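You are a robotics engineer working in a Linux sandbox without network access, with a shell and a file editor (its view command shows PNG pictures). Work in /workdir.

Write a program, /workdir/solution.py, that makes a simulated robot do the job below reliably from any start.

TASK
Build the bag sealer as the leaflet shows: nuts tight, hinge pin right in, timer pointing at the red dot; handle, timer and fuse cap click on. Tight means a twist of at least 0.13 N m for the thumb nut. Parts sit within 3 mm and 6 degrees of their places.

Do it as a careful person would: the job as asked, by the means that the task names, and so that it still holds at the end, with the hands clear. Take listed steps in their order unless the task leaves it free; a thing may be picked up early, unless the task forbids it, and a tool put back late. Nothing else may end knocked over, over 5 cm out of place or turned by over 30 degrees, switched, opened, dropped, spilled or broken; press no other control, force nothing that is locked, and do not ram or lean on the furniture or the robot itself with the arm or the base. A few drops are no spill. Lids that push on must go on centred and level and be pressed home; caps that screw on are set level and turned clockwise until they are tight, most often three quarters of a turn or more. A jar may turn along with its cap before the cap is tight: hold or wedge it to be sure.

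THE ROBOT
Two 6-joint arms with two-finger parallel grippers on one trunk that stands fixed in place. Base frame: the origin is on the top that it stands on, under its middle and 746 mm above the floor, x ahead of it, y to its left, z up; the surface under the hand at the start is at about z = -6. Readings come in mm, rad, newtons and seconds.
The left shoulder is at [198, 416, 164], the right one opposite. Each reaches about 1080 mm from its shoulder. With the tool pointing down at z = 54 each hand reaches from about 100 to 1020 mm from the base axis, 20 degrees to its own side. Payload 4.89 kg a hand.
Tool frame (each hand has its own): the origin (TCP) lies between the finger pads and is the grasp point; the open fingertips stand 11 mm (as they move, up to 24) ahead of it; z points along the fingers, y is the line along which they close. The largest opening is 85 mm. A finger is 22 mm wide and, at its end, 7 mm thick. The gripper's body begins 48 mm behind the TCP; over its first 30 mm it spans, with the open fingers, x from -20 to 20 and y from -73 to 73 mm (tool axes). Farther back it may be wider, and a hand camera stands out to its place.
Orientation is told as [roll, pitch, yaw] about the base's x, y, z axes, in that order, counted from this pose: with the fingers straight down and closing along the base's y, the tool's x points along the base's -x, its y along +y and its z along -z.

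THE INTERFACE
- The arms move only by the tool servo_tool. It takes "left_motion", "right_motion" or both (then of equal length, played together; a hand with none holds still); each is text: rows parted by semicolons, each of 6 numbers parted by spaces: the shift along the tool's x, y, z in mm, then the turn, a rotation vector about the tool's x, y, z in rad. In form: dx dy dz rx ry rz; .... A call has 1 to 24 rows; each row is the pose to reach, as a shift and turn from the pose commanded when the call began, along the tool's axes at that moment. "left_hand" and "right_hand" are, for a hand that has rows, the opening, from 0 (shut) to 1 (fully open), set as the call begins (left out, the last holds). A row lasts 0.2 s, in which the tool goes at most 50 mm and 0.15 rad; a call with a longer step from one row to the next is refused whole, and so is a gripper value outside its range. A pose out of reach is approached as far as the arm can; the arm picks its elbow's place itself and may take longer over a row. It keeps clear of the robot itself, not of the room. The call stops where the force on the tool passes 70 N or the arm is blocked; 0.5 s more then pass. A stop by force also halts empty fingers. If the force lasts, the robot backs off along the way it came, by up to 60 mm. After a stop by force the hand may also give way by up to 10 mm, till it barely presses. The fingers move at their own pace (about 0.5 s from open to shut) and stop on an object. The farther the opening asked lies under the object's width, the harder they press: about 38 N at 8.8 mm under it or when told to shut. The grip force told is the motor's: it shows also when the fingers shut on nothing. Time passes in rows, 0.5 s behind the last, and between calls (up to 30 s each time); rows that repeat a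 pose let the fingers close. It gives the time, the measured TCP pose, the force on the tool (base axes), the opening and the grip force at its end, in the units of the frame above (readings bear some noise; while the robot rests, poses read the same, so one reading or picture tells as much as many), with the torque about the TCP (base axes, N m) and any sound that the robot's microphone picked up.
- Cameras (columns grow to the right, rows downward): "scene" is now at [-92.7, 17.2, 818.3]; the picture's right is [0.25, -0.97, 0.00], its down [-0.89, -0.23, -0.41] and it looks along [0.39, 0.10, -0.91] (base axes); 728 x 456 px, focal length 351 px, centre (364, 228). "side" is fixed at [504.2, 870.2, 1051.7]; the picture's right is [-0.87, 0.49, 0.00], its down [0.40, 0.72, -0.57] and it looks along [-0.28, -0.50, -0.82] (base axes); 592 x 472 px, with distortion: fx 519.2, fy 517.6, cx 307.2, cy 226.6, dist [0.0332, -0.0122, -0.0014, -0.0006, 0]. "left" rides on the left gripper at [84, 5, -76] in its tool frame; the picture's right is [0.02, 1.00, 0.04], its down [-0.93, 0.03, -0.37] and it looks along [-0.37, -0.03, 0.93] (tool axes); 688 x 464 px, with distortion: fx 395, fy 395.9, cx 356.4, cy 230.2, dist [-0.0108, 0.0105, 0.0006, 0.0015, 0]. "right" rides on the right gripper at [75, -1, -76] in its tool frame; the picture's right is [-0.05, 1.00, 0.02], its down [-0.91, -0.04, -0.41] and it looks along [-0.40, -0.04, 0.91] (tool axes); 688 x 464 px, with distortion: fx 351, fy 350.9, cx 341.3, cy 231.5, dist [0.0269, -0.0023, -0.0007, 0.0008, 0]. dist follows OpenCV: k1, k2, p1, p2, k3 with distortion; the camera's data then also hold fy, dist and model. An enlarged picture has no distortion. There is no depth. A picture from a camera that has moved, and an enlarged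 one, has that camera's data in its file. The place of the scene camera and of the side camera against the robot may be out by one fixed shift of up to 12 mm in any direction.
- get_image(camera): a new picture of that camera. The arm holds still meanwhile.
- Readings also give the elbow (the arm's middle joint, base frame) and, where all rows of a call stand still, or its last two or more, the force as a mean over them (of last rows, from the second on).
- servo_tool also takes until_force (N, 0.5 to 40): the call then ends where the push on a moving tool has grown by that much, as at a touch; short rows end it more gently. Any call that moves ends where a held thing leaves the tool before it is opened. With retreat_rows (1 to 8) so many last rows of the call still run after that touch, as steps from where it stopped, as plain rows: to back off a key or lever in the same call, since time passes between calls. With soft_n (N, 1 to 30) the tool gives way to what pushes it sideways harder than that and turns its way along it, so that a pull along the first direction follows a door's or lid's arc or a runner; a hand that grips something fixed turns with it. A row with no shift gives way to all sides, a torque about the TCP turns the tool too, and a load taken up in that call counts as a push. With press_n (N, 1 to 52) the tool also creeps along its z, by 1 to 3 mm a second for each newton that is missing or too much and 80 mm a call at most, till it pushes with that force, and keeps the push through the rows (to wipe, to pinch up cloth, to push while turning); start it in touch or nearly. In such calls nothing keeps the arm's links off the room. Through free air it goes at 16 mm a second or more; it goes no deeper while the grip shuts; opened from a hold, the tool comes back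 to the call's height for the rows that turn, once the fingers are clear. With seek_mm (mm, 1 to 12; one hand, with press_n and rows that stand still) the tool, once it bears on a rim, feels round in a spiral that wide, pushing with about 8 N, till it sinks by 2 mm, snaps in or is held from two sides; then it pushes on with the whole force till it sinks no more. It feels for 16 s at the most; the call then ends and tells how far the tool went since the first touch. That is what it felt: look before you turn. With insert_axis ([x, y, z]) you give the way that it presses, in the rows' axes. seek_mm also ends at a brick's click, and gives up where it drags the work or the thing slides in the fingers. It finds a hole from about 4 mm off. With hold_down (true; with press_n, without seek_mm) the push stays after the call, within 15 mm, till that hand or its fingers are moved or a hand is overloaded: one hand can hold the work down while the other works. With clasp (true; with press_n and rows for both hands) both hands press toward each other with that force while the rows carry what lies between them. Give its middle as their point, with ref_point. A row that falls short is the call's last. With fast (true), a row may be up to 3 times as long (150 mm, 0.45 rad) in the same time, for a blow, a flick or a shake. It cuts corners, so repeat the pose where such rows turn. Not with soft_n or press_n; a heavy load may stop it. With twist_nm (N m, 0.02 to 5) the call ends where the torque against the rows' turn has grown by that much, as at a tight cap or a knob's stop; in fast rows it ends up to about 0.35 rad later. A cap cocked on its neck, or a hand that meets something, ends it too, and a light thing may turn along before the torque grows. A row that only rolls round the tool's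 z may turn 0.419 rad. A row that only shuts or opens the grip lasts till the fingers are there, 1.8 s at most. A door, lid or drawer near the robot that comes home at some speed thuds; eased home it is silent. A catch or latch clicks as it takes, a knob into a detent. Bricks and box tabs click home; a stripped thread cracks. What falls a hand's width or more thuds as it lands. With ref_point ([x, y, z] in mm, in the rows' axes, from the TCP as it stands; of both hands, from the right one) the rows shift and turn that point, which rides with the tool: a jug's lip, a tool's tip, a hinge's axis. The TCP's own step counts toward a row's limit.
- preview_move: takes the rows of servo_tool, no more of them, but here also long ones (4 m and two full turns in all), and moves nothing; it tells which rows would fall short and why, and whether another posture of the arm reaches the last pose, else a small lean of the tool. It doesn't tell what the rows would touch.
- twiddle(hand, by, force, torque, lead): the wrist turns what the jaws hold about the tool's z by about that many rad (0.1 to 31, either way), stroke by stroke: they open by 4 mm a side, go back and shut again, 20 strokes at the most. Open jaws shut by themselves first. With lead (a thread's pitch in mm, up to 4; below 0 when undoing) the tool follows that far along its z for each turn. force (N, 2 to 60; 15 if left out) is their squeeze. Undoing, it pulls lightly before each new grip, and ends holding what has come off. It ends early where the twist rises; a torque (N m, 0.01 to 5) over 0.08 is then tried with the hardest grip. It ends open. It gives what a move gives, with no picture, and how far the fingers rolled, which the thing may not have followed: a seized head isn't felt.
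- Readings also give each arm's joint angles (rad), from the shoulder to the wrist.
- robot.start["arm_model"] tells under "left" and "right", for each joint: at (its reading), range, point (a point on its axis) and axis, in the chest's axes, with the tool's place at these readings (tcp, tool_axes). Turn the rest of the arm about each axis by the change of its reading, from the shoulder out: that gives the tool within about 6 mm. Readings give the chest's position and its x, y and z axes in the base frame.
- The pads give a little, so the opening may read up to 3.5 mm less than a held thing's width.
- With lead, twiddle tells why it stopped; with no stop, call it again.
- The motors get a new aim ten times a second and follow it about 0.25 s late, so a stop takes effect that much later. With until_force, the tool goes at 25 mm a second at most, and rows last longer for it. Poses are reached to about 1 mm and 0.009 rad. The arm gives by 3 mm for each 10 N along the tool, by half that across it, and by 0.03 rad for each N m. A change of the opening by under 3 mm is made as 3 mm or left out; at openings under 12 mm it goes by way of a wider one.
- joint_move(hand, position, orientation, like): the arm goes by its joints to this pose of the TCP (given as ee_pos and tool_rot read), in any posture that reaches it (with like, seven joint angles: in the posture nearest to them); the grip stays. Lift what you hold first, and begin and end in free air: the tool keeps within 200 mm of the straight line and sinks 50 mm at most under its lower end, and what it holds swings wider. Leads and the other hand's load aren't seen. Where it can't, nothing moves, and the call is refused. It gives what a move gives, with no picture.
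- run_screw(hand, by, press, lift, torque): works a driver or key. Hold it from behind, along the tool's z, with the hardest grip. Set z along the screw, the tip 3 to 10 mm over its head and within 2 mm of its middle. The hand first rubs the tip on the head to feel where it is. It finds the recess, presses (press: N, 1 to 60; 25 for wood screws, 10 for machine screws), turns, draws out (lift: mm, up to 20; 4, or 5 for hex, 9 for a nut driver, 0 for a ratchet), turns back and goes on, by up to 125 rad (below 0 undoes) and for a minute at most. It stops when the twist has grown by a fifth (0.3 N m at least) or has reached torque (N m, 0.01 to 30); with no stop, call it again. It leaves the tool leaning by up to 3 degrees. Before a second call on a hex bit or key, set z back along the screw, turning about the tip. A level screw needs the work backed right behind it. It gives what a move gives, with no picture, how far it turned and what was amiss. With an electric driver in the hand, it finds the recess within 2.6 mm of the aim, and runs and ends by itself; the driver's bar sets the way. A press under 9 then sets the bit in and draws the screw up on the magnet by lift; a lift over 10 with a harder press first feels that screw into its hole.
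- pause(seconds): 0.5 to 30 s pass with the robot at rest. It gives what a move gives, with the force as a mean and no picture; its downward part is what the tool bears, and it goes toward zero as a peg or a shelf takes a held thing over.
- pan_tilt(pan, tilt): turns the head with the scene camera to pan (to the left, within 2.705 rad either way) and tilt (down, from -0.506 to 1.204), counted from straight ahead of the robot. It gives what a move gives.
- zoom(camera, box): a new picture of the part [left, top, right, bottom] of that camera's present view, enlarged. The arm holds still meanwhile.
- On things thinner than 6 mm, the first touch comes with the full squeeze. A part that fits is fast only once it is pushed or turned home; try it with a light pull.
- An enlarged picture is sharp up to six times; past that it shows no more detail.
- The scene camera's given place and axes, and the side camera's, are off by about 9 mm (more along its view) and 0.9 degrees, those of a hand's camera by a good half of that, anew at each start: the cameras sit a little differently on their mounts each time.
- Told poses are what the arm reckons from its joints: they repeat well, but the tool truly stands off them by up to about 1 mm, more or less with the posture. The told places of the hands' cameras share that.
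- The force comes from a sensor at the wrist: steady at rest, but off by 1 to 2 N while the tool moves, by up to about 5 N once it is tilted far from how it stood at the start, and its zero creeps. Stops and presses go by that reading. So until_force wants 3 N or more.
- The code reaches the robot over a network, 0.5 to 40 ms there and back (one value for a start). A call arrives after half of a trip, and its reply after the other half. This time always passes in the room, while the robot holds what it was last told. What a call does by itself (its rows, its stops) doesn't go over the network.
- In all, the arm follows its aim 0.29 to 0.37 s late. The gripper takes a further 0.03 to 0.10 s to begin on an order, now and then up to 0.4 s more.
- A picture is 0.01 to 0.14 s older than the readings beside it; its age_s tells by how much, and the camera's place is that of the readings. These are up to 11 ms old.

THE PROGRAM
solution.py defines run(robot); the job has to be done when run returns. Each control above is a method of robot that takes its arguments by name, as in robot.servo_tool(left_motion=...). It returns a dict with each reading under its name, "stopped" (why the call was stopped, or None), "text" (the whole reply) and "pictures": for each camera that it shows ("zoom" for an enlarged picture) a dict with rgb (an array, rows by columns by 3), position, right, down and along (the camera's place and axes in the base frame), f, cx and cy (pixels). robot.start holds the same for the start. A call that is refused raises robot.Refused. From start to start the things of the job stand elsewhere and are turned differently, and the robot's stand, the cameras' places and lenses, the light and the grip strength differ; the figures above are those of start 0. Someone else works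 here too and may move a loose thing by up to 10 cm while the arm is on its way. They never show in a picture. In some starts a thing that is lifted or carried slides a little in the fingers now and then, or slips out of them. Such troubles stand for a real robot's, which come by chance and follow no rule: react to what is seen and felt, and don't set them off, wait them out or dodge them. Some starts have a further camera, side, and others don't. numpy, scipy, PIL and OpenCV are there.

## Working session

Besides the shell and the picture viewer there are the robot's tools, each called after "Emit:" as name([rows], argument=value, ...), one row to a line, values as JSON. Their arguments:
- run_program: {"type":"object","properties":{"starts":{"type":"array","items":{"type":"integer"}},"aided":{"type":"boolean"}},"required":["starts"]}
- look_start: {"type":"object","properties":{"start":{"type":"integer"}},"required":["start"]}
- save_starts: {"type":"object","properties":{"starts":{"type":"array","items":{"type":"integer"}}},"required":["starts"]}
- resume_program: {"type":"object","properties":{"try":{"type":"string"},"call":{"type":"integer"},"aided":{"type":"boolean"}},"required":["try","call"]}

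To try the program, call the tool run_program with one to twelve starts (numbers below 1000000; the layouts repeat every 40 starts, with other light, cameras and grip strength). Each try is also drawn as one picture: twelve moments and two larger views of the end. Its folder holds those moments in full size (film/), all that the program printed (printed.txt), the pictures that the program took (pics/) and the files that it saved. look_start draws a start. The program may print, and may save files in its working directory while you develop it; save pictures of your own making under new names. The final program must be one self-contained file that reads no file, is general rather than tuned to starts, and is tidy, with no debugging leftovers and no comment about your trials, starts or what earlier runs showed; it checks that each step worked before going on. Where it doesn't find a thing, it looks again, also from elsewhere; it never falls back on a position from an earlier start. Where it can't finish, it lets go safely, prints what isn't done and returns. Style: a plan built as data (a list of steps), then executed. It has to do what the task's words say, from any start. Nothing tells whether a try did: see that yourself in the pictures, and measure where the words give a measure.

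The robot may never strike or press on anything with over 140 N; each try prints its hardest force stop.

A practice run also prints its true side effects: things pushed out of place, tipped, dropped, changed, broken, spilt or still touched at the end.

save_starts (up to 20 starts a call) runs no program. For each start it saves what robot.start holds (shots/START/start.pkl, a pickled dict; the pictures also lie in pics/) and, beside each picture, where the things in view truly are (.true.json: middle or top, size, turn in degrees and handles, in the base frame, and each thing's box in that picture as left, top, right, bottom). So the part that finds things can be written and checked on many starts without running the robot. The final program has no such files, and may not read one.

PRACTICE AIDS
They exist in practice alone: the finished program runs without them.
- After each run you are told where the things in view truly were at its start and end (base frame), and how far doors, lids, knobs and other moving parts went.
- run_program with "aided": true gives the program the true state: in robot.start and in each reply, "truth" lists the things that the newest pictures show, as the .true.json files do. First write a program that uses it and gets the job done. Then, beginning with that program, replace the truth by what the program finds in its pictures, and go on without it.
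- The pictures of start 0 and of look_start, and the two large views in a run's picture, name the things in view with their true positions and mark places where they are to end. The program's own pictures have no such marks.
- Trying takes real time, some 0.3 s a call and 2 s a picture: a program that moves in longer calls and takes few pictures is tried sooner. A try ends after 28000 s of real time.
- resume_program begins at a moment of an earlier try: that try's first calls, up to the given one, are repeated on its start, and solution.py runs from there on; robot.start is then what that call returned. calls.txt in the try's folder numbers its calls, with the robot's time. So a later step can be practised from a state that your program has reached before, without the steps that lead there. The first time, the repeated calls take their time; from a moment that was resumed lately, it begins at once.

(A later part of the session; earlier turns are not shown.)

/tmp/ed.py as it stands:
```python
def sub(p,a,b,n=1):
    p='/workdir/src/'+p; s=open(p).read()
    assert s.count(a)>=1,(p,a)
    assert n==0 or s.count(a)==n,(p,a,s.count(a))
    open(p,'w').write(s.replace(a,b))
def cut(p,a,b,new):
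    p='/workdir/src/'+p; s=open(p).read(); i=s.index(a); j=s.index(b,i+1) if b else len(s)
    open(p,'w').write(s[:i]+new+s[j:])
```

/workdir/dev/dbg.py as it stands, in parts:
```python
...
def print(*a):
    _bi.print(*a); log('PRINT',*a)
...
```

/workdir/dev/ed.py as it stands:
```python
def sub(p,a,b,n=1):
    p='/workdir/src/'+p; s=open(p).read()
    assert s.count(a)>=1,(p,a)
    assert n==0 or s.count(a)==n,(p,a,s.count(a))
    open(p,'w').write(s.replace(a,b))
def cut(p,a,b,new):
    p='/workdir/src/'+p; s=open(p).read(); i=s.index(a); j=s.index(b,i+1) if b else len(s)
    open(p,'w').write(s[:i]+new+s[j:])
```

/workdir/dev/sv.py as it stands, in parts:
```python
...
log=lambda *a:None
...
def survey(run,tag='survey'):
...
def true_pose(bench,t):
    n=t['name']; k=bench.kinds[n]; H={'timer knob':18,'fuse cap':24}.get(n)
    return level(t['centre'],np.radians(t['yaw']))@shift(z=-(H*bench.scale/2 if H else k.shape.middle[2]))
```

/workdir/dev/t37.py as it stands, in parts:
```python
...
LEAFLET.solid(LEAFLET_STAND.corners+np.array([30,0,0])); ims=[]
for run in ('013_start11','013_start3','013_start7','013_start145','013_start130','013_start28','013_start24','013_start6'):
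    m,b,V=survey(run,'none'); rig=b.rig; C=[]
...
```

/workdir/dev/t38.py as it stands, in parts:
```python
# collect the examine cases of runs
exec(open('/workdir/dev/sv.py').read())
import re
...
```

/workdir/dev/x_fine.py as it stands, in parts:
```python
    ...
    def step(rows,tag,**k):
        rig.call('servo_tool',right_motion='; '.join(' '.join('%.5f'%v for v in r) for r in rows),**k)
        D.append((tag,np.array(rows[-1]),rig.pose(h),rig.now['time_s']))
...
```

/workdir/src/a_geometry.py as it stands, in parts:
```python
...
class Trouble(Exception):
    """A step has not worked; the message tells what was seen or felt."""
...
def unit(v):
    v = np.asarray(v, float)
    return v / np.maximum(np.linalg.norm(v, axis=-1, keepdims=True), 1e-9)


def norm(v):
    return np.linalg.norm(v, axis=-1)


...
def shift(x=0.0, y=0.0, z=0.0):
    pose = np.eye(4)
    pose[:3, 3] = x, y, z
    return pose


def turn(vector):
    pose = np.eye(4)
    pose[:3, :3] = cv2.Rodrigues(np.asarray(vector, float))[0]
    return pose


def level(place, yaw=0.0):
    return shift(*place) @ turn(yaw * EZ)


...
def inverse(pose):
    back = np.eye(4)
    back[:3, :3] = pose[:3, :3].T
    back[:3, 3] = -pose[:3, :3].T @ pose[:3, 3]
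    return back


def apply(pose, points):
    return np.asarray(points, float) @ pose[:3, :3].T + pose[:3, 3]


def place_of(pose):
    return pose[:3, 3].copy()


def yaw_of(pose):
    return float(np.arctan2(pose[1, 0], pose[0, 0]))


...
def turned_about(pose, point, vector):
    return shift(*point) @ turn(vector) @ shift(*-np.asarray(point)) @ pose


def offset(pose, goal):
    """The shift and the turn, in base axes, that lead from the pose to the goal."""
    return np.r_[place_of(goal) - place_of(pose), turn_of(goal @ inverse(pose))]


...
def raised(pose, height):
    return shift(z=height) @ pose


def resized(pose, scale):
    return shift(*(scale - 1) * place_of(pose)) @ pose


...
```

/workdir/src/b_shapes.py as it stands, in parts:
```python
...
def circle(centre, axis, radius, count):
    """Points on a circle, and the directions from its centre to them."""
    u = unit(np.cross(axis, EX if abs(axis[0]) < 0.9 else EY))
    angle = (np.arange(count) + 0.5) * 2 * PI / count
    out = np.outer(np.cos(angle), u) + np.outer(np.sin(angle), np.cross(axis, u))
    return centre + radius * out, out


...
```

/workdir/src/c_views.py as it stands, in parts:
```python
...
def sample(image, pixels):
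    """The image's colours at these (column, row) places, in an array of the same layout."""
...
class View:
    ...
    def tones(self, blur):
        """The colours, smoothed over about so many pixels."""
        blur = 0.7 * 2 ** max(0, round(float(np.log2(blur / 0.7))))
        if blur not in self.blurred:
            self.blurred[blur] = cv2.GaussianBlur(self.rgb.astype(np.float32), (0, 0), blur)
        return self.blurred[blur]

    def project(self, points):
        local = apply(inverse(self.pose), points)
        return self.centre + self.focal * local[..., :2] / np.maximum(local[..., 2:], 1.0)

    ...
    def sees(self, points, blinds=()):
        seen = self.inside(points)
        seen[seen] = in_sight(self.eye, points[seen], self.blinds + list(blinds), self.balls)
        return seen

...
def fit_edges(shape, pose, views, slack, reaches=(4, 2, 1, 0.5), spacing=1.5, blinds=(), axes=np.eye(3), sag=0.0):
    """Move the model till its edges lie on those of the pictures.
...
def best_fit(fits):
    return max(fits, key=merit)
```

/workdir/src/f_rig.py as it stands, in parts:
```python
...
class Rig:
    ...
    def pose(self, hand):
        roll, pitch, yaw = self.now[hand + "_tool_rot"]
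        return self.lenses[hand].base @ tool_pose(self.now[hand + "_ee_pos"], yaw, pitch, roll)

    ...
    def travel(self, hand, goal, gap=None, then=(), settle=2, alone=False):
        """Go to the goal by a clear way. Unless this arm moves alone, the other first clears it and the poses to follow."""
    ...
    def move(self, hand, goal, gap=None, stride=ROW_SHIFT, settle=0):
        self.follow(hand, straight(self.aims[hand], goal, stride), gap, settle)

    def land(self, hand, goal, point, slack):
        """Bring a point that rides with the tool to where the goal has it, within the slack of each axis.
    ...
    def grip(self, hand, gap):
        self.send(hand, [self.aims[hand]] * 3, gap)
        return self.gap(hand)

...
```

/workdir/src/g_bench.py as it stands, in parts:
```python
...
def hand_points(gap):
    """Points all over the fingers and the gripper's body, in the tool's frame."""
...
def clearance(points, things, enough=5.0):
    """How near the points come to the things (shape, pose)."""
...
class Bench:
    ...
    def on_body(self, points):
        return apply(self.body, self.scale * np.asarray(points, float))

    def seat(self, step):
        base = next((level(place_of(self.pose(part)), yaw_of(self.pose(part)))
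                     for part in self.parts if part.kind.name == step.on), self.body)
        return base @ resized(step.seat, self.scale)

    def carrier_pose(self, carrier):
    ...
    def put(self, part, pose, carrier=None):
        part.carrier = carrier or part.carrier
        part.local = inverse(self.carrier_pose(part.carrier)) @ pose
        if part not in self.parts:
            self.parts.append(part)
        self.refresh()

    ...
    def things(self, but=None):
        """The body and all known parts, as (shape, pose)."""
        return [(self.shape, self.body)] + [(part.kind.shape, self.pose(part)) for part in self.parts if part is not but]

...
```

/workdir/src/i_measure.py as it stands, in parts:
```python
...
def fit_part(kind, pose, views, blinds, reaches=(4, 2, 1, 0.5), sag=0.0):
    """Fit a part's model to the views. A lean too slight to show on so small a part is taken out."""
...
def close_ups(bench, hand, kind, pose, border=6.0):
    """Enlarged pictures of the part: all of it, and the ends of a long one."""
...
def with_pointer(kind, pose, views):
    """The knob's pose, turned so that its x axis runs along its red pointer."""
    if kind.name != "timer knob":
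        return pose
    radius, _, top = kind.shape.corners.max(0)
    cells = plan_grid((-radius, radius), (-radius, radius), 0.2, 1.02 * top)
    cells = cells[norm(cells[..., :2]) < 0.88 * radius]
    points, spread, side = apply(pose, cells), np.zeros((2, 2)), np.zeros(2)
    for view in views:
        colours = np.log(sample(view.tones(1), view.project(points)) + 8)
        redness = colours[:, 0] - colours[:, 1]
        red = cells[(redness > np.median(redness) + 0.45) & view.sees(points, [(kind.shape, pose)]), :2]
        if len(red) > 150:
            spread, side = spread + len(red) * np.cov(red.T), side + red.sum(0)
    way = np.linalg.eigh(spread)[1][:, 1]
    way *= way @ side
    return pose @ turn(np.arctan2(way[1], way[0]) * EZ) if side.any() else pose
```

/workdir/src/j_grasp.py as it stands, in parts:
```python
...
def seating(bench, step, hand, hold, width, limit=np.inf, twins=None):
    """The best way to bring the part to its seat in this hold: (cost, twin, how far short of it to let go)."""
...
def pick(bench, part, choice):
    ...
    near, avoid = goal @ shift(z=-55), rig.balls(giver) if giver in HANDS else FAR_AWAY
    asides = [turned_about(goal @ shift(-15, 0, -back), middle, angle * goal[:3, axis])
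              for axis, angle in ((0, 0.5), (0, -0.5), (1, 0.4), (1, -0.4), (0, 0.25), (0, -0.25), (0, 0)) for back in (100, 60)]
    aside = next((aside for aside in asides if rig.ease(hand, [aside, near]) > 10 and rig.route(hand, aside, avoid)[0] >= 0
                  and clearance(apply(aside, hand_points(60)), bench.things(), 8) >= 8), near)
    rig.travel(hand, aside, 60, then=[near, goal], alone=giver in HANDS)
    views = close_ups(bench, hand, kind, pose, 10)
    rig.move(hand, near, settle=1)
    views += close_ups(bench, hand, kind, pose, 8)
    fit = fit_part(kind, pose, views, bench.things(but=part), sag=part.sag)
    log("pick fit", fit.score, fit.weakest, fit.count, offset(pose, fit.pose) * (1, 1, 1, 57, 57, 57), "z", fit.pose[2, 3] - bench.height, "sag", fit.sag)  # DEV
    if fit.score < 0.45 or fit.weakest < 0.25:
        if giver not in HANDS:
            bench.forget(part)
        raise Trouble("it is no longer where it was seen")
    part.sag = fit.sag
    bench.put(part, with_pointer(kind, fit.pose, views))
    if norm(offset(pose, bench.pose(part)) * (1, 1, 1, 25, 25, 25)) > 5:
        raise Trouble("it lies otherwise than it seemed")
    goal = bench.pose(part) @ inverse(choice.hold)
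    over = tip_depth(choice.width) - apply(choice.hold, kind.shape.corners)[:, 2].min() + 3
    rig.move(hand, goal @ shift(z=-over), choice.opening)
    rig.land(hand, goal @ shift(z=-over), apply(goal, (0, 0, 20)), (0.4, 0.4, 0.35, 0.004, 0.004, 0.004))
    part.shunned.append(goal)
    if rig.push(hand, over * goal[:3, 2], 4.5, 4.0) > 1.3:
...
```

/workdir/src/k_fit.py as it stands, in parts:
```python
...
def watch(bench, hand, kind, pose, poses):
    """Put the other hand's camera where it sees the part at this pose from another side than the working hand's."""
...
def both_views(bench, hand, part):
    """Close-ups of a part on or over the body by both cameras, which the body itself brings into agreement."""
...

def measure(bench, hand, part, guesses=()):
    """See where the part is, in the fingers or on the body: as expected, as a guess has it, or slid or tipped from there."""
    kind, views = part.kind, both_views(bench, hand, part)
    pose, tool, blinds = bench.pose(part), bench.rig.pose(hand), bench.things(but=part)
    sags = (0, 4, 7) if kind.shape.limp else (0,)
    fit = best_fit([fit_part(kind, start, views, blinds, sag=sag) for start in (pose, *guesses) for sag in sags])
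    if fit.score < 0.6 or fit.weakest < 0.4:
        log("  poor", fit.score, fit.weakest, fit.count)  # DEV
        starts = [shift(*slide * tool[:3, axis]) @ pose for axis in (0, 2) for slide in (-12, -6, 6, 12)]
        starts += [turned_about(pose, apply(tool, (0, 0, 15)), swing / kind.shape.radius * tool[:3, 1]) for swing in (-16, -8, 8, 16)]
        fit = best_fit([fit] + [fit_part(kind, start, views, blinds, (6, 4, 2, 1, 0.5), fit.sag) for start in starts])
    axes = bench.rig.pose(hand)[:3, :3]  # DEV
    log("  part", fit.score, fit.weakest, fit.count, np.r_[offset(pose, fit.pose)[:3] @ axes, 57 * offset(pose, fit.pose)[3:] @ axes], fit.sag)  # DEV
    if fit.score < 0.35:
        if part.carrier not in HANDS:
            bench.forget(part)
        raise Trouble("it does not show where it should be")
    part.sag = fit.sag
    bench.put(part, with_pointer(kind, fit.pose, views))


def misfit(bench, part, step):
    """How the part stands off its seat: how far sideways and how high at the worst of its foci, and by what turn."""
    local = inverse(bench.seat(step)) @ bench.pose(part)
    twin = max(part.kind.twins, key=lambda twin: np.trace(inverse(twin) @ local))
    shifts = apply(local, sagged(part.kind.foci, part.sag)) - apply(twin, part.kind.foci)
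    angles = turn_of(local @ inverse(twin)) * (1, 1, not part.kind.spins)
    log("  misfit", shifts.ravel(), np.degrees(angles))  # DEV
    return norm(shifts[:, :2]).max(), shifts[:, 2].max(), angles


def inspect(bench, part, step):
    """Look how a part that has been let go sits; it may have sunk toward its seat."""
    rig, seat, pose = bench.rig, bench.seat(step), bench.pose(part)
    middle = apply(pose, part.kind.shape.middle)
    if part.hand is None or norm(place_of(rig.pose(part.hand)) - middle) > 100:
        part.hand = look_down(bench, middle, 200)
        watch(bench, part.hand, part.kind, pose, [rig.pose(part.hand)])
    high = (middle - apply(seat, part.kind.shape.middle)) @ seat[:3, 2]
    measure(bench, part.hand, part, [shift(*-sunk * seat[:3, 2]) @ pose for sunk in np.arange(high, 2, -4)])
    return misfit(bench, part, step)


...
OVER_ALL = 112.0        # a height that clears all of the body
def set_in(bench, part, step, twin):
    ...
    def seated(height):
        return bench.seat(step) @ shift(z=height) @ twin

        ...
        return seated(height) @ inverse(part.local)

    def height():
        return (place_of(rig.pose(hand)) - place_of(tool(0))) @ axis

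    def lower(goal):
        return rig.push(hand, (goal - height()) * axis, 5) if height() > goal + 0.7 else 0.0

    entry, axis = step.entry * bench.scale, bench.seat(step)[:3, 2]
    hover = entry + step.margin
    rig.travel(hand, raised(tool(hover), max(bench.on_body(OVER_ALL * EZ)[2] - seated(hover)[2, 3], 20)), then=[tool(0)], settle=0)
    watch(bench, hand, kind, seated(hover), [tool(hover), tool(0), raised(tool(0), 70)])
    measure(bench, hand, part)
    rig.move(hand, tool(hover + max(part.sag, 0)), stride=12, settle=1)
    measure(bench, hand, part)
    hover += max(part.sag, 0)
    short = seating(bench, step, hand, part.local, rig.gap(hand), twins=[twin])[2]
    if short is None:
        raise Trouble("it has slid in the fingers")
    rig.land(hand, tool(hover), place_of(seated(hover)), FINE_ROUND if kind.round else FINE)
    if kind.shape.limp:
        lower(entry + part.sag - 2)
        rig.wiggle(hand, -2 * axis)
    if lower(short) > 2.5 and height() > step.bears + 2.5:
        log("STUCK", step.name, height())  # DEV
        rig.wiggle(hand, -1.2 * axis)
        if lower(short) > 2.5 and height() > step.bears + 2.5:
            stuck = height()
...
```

View /tmp/m.png

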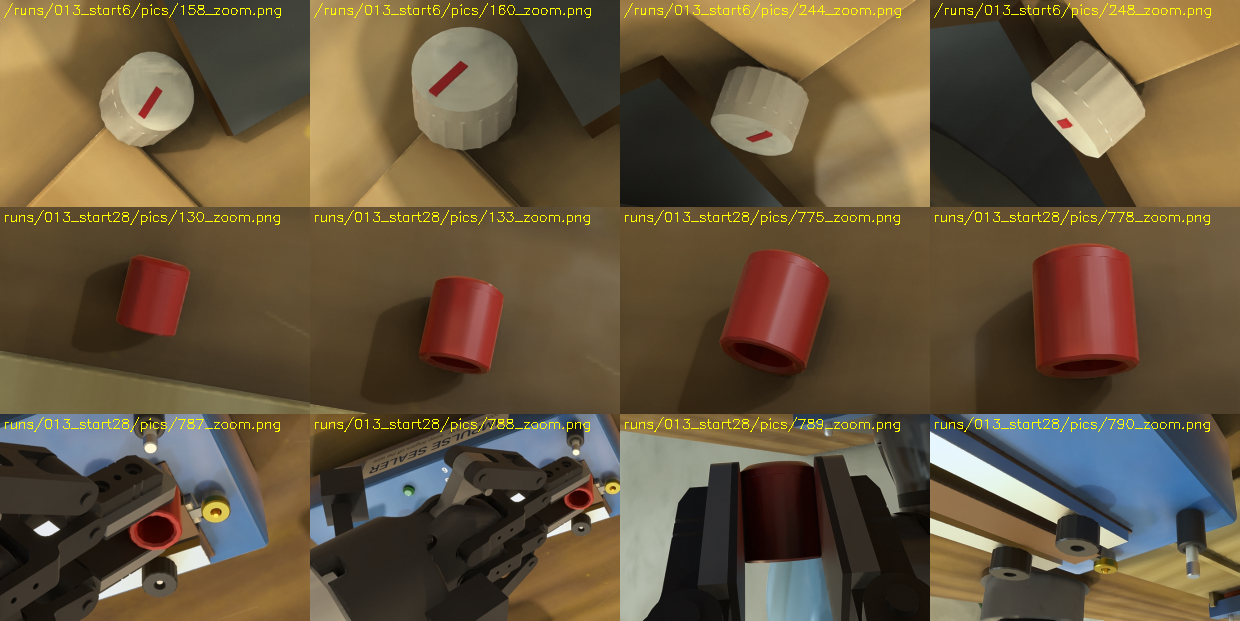

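```bash
cd /workdir/dev && cat > t39.py <<'EOF'
exec(open('/workdir/dev/sv.py').read())
def contrast(kind,pose,view,blinds):
    bore=kind.shape.rings[-1][2]
    rims=np.array([apply(pose, circle(0, EZ, bore + side, 24)[0]) for side in (-1.3, 1.3)])
    facing=unit(place_of(pose)-view.eye)@pose[:3,2]
    seen=view.sees(rims[0],blinds)&view.sees(rims[1],blinds)
    if facing>0.15 and seen.sum()>8:
        a,b=np.log(sample(view.tones(1),view.project(rims[:,seen]))+8)
        return round(facing,2),int(seen.sum()),round(float(np.median(norm(a-b))),2)
for run in ('013_start28','013_start11','013_start145','013_start130','013_start3','013_start24'):
  for name in ('fuse cap','timer knob'):
    m,b,V=survey(run,name); k=b.kinds[name]; out=[]
    for v in V:
        t=[t for t in v.meta['truth'] or [] if t['name']==name]
        if not t or v.focal[0]<900: continue
        t=t[0]; c=np.array(t['centre'])
        if t['tilt']<12: R=[true_pose(b,t)]
        else:
            R=[shift(*c)@turn(y*EZ)@turn(np.radians(t['tilt'])*EY)@shift(*-k.shape.middle) for y in np.arange(12)*PI/6]
        f=best_fit([fit_edges(k.shape,r,[v],(.7,.7,.7,.1,.1,.1),(3,2,1,.5),1.5) for r in R])
        for P in (f.pose,f.pose@turned_about(np.eye(4),k.shape.middle,PI*EX)):
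            r=contrast(k,P,v,[(b.shape,b.body)])
            if r: out.append(f"{m['meta'].index(v.meta) if 0 else [i for i,x in enumerate(m['meta']) if x is v.meta][0]}/{t['tilt']:.0f}:{r[0]},{r[1]},{r[2]}")
    print(run[4:],name,*out)
EOF
python3 t39.py
```

```text
start28 fuse cap 321/90:0.32,24,1.06 323/180:0.72,19,2.94 324/180:0.7,18,2.74 327/180:0.73,19,2.98 328/180:0.7,19,2.7 331/180:0.71,18,2.93 332/180:0.68,20,2.68 335/180:0.73,20,2.99 336/180:0.7,20,2.59 339/180:0.54,20,1.18 343/180:0.59,20,1.13 350/0:0.99,24,0.08 351/0:0.8,24,0.11 352/0:0.88,24,0.12 353/0:0.97,24,0.09 354/0:0.55,24,0.69 355/0:0.56,24,0.55 356/0:0.88,24,0.45 358/0:0.59,24,0.65 359/0:0.59,24,0.6 360/0:0.88,24,0.43 362/0:0.63,24,0.2 363/0:0.63,24,0.24 364/0:0.95,24,0.11 366/0:0.63,24,0.2 367/0:0.63,24,0.22 368/0:0.86,24,0.08
start28 timer knob 370/0:0.83,24,0.01 371/0:0.87,24,0.04 372/0:0.87,24,0.08 373/0:0.97,24,0.02 374/0:0.83,24,0.02 375/0:0.87,24,0.02 376/0:0.49,10,0.59 378/0:0.73,24,0.1 380/0:0.58,12,0.58 382/0:0.73,24,0.09 384/0:0.61,24,0.12 386/0:0.83,24,0.04 388/0:0.61,24,0.1 390/0:0.85,24,0.03
start11 fuse cap 338/0:0.81,24,0.19 339/0:0.87,24,0.16 340/0:0.72,16,0.44 341/0:0.72,16,0.34 342/0:0.72,24,0.29 344/0:0.74,16,0.41 345/0:0.74,16,0.29 346/0:0.77,24,0.38 348/0:0.77,24,0.19 349/0:0.77,24,0.12 350/0:0.84,24,0.14
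start11 timer knob 352/0:0.83,24,0.05 353/0:0.88,24,0.04 354/0:0.46,24,0.34 356/0:0.74,24,0.14 358/0:0.54,24,0.37 360/0:0.74,24,0.16 362/0:0.57,24,0.21 364/0:0.85,24,0.07 366/0:0.57,24,0.17 368/0:0.86,24,0.07
start145 fuse cap 349/0:0.79,24,0.08 356/0:0.98,24,0.06 357/0:0.75,24,0.08 358/0:0.81,24,0.19 359/0:0.86,24,0.25 360/0:0.57,23,0.28 361/0:0.6,21,0.36 362/0:0.77,24,0.25 364/0:0.63,24,0.38 365/0:0.63,22,0.29 366/0:0.73,24,0.4 368/0:0.71,24,0.1 369/0:0.71,24,0.13 370/0:0.83,24,0.13 372/0:0.71,24,0.12 373/0:0.71,24,0.13 374/0:0.85,24,0.13
start145 timer knob 376/0:0.8,24,0.04 377/0:0.84,24,0.03 378/0:0.74,24,0.06 379/0:0.86,24,0.05 380/0:0.47,16,0.29 382/0:0.74,24,0.18 384/0:0.55,16,0.2 386/0:0.74,24,0.2 388/0:0.57,24,0.16 390/0:0.83,24,0.21 392/0:0.58,24,0.06 394/0:0.85,24,0.06
start130 fuse cap 318/0:0.86,24,0.28 319/0:0.97,24,0.08 320/0:0.44,20,0.34 322/0:0.88,24,0.34 324/0:0.49,21,0.4 326/0:0.88,24,0.29 328/0:0.56,24,0.13 330/0:0.94,24,0.19 332/0:0.56,24,0.12 334/0:0.85,24,0.12
start130 timer knob 336/0:0.8,24,0.04 337/0:0.86,24,0.05 338/0:0.6,24,0.13 340/0:0.68,24,0.13 342/0:0.69,24,0.09 344/0:0.68,24,0.14 346/0:0.71,24,0.04 348/0:0.81,24,0.07 350/0:0.71,24,0.05 352/0:0.84,24,0.07
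start3 fuse cap 319/0:0.81,24,0.06 320/0:0.87,24,0.11 321/0:0.56,18,0.3 322/0:0.56,18,0.35 323/0:0.78,24,0.37 325/0:0.61,20,0.28 327/0:0.78,24,0.33 329/0:0.67,24,0.13 331/0:0.83,24,0.12 333/0:0.67,24,0.16 335/0:0.86,24,0.07
start3 timer knob 337/0:0.82,24,0.03 338/0:0.87,24,0.05 339/0:0.46,24,0.23 340/0:0.46,24,0.25 341/0:0.74,24,0.07 343/0:0.53,24,0.22 344/0:0.53,24,0.25 345/0:0.74,24,0.07 347/0:0.56,24,0.18 348/0:0.56,24,0.27 349/0:0.83,24,0.04 351/0:0.56,24,0.2 352/0:0.56,24,0.29 353/0:0.86,24,0.05
start24 fuse cap 308/0:0.84,24,0.09 309/0:0.87,24,0.09 310/0:0.53,21,0.52 312/0:0.72,24,0.34 314/0:0.57,21,0.48 316/0:0.72,24,0.35 318/0:0.63,24,0.27 320/0:0.83,24,0.13 322/0:0.63,24,0.27 324/0:0.86,24,0.08
start24 timer knob 326/0:0.85,24,0.05 327/0:0.88,24,0.04 328/0:0.7,24,0.15 330/0:0.73,24,0.22 332/0:0.75,24,0.18 334/0:0.73,24,0.2 336/0:0.78,24,0.13 338/0:0.84,24,0.05 340/0:0.78,24,0.04 342/0:0.86,24,0.05
```

```bash
cd /workdir/dev && sed -i 's/np.median(norm(a-b))/np.median((b-a)[:,0])/; s/facing>0.15/facing>0.08/' t39.py && sed -i "s/if r: out.append/if r and (t['tilt']>12 or abs(r[2])>0.17): out.append/; s/m,b,V=survey(run,name);/m,b,V=survey(run,name); V+=[viewof(m,i) for i in (68,69) if run=='013_start28'];/" t39.py && python3 t39.py
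```

```text
start28 fuse cap 321/90:0.32,24,0.27 322/90:0.14,24,0.4 323/180:0.72,19,1.03 324/180:0.7,18,1.02 327/180:0.73,19,1.06 328/180:0.7,19,0.95 331/180:0.71,18,1.06 332/180:0.68,20,0.9 335/180:0.73,20,1.05 336/180:0.7,20,0.9 339/180:0.54,20,0.36 343/180:0.59,20,0.39 354/0:0.55,24,-0.28 355/0:0.56,24,-0.24 358/0:0.59,24,-0.27 359/0:0.59,24,-0.29 68/90:0.11,24,-0.02 69/90:0.14,24,0.38
start28 timer knob 376/0:0.49,10,-0.23
start11 fuse cap
start11 timer knob
start145 fuse cap
start145 timer knob
start130 fuse cap
start130 timer knob
start3 fuse cap
start3 timer knob
start24 fuse cap
start24 timer knob
```

```bash
cd /workdir/dev && sed -i 's/np.median((b-a)\[:,0\])/np.median((b-a).mean(1))/; s/abs(r\[2\])>0.17/r[2]>0.1/' t39.py && python3 t39.py | grep :
```

```text
start28 fuse cap 321/90:0.32,24,0.56 322/90:0.14,24,0.74 323/180:0.72,19,1.63 324/180:0.7,18,1.54 327/180:0.73,19,1.66 328/180:0.7,19,1.51 331/180:0.71,18,1.64 332/180:0.68,20,1.48 335/180:0.73,20,1.67 336/180:0.7,20,1.43 339/180:0.54,20,0.65 343/180:0.59,20,0.63 68/90:0.11,24,0.06 69/90:0.14,24,0.68
start145 fuse cap 361/0:0.6,21,0.13
start145 timer knob 390/0:0.83,24,0.12
start3 timer knob 339/0:0.46,24,0.13 340/0:0.46,24,0.14 343/0:0.53,24,0.13 344/0:0.53,24,0.14 348/0:0.56,24,0.12 352/0:0.56,24,0.13
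```

```bash
cd /workdir/dev && cat > /tmp/e4.py <<'EOF'
import sys; sys.path.insert(0,'/workdir/dev')
from ed import *
# G
sub('i_measure.py','''    if kind.name != "timer knob":
        return pose
''','')
open('/workdir/src/i_measure.py','a').write('''

def mouth_shows(kind, pose, view, blinds):
    """Above 0 if the view shows the lower end as the open one, below 0 if as the closed one.

    The open end of the cap is dark inside; that of the knob bears no pointer.
    """
    facing = unit(place_of(pose) - view.eye) @ pose[:3, 2]
    rims = np.array([apply(pose, circle(0, EZ, share * kind.shape.corners[:, 0].max(), 60)[0]) for share in (0.61, 0.87)])
    seen = view.sees(rims, blinds).all(0)
    if facing < 0.1 or seen.mean() < 0.4:
        return 0.0
    inner, outer = np.log(sample(view.tones(1), view.project(rims[:, seen])) + 8)
    if kind.name == "fuse cap":
        return facing * np.clip(np.median((outer - inner).mean(1)) - 0.33, -0.2, 0.2)
    redness = inner[:, 0] - inner[:, 1]
    return facing * (-1 if redness.max() > np.median(redness) + 0.45 else 0.5 * seen.all())


def oriented(kind, pose, views, blinds):
    """The pose, put right in what edges do not tell: which end of the cap or the knob is open, and where the knob points."""
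    if kind.name in ("fuse cap", "timer knob"):
        ends = pose, pose @ turned_about(np.eye(4), kind.shape.middle, PI * EX)
        pose = max(ends, key=lambda end: sum(mouth_shows(kind, end, view, blinds) for view in views))
    return with_pointer(kind, pose, views) if kind.name == "timer knob" else pose
''')
# H
sub('j_grasp.py','''    views += close_ups(bench, hand, kind, pose, 8)
    fit = fit_part(kind, pose, views, bench.things(but=part), sag=part.sag)
    log("pick fit", fit.score,''','''    latest, blinds = close_ups(bench, hand, kind, pose, 8), bench.things(but=part)
    fit = fit_part(kind, pose, views + latest, blinds, sag=part.sag)
    still = fit_edges(kind.shape, fit.pose, latest, (0.1, 0.1, 0.1, 0, 0, 0), (0.5,), blinds=blinds, sag=fit.sag)
    log("pick fit", still.score, fit.score,''')
sub('j_grasp.py','''    if fit.score < 0.45 or fit.weakest < 0.25:''','''    if fit.score < 0.45 or fit.weakest < 0.25 or still.score < 0.33:''')
sub('j_grasp.py','with_pointer(kind, fit.pose, views)','oriented(kind, fit.pose, views + latest, blinds)')
# J, M, N
sub('k_fit.py','''def measure(bench, hand, part, guesses=()):
    """See where the part is, in the fingers or on the body: as expected, as a guess has it, or slid or tipped from there."""
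    kind, views = part.kind, both_views(bench, hand, part)
    pose, tool, blinds = bench.pose(part), bench.rig.pose(hand), bench.things(but=part)
''','''def follow_base(bench, base, views):
    """Note how the fitted part that is to take another has shifted within its play."""
    pose = bench.pose(base)
    fit = fit_edges(base.kind.shape, pose, views, (1, 2, 1, 0, 0.004, 0.008), (3, 1.5, 0.8, 0.5, 0.35), 1.0,
                    bench.things(but=base), pose[:3, :3])
    log("  base", fit.score, fit.count, offset(pose, fit.pose) * (1, 1, 1, 57, 57, 57))  # DEV
    if fit.score > 0.45:
        bench.put(base, fit.pose)


def measure(bench, part, step, guesses=()):
    """See where the part is, in the fingers or on the body: as expected, as a guess has it, or slid or tipped from there."""
    kind, views = part.kind, both_views(bench, part.hand, part)
    if step.on:
        follow_base(bench, bench.base(step), views)
    pose, tool, blinds = bench.pose(part), bench.rig.pose(part.hand), bench.things(but=part)
''')
sub('k_fit.py','axes = bench.rig.pose(hand)[:3, :3]','axes = tool[:3, :3]')
sub('k_fit.py','with_pointer(kind, fit.pose, views)','oriented(kind, fit.pose, views, blinds)')
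sub('g_bench.py','''    def seat(self, step):
        base = next((level(place_of(self.pose(part)), yaw_of(self.pose(part)))
                     for part in self.parts if part.kind.name == step.on), self.body)
        return base @ resized(step.seat, self.scale)
''','''    def base(self, step):
        return next(part for part in self.parts if part.kind.name == step.on)

    def seat(self, step):
        base = self.pose(self.base(step)) if step.on else self.body
        return level(place_of(base), yaw_of(base)) @ resized(step.seat, self.scale)
''')
sub('k_fit.py','''    high = (middle - apply(seat, part.kind.shape.middle)) @ seat[:3, 2]
    measure(bench, part.hand, part, [shift(*-sunk * seat[:3, 2]) @ pose for sunk in np.arange(high, 2, -4)])
''','''    spread = np.vstack([hand_points(gap) for gap in (15, 30, 45)])
    if rig.gap(part.hand) < 5 and clearance(apply(rig.pose(part.hand), spread), bench.things()) > 3:
        rig.grip(part.hand, 45)
    high = (middle - apply(seat, part.kind.shape.middle)) @ seat[:3, 2]
    guesses = [shift(*-sunk * seat[:3, 2]) @ pose for sunk in np.arange(high - 4, 2, -4)]
    measure(bench, part, step, [seat @ nearest_twin(part.kind, inverse(seat) @ pose), *guesses])
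''')
sub('k_fit.py','''def misfit(bench, part, step):''','''def nearest_twin(kind, pose):
    return max(kind.twins, key=lambda twin: np.trace(inverse(twin) @ pose))


def misfit(bench, part, step):''')
sub('k_fit.py','''    twin = max(part.kind.twins, key=lambda twin: np.trace(inverse(twin) @ local))
''','''    twin = nearest_twin(part.kind, local)
''')
cut('k_fit.py','''    entry, axis = step.entry''','''    rig.land(hand, tool(hover)''','''    def sight():
        expected = tool(0)
        measure(bench, part, step)
        short = seating(bench, step, hand, part.local, rig.gap(hand), twins=[twin])[2]
        if short is None or norm(offset(expected, tool(0))[3:]) > 0.12:
            raise Trouble("it has slid in the fingers")
        return short

    entry, axis = step.entry * bench.scale, bench.seat(step)[:3, 2]
    hover = entry + step.margin
    rig.travel(hand, raised(tool(hover), max(bench.on_body(OVER_ALL * EZ)[2] - seated(hover)[2, 3], 20)), then=[tool(0)], settle=0)
    watch(bench, hand, kind, seated(hover), [tool(hover), tool(0), raised(tool(0), 70)])
    sight()
    rig.move(hand, tool(hover + max(part.sag, 0)), stride=12, settle=1)
    short = sight()
    hover += max(part.sag, 0)
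''')
EOF
python3 /tmp/e4.py; python3 - <<'EOF'
import pickle
C=pickle.load(open('ex13.pkl','rb'))
for i,c in enumerate(C):
    if c['run']=='013_start7' and 'nut' in c['name']: print(i,c['pics'],c['place'],c['line'][22:])
EOF
python3 pm.py 4 0.4 013_start7:79,80,81,82,83,84,85,86
```

```text
125 [79, 80] [1.1387e+02 1.7998e+02 7.0000e-02] thumb nut 0.82 0.797 235 aside 2.79 low -0.092 up [0. 0. 1.] sag 0.0
126 [81, 82] [126.31 304.64   8.07] thumb nut 0.802 0.786 234 aside 2.134 low 7.877 up [0. 0. 1.] sag 0.0
127 [83, 84] [198.14 312.49  16.07] thumb nut 0.765 0.748 235 aside 2.659 low 7.686 up [0. 0. 1.] sag 0.0
128 [85, 86] [174.03 279.28   8.07] thumb nut 0.823 0.811 235 aside 1.394 low 8.008 up [0. 0. 1.] sag 0.0
```

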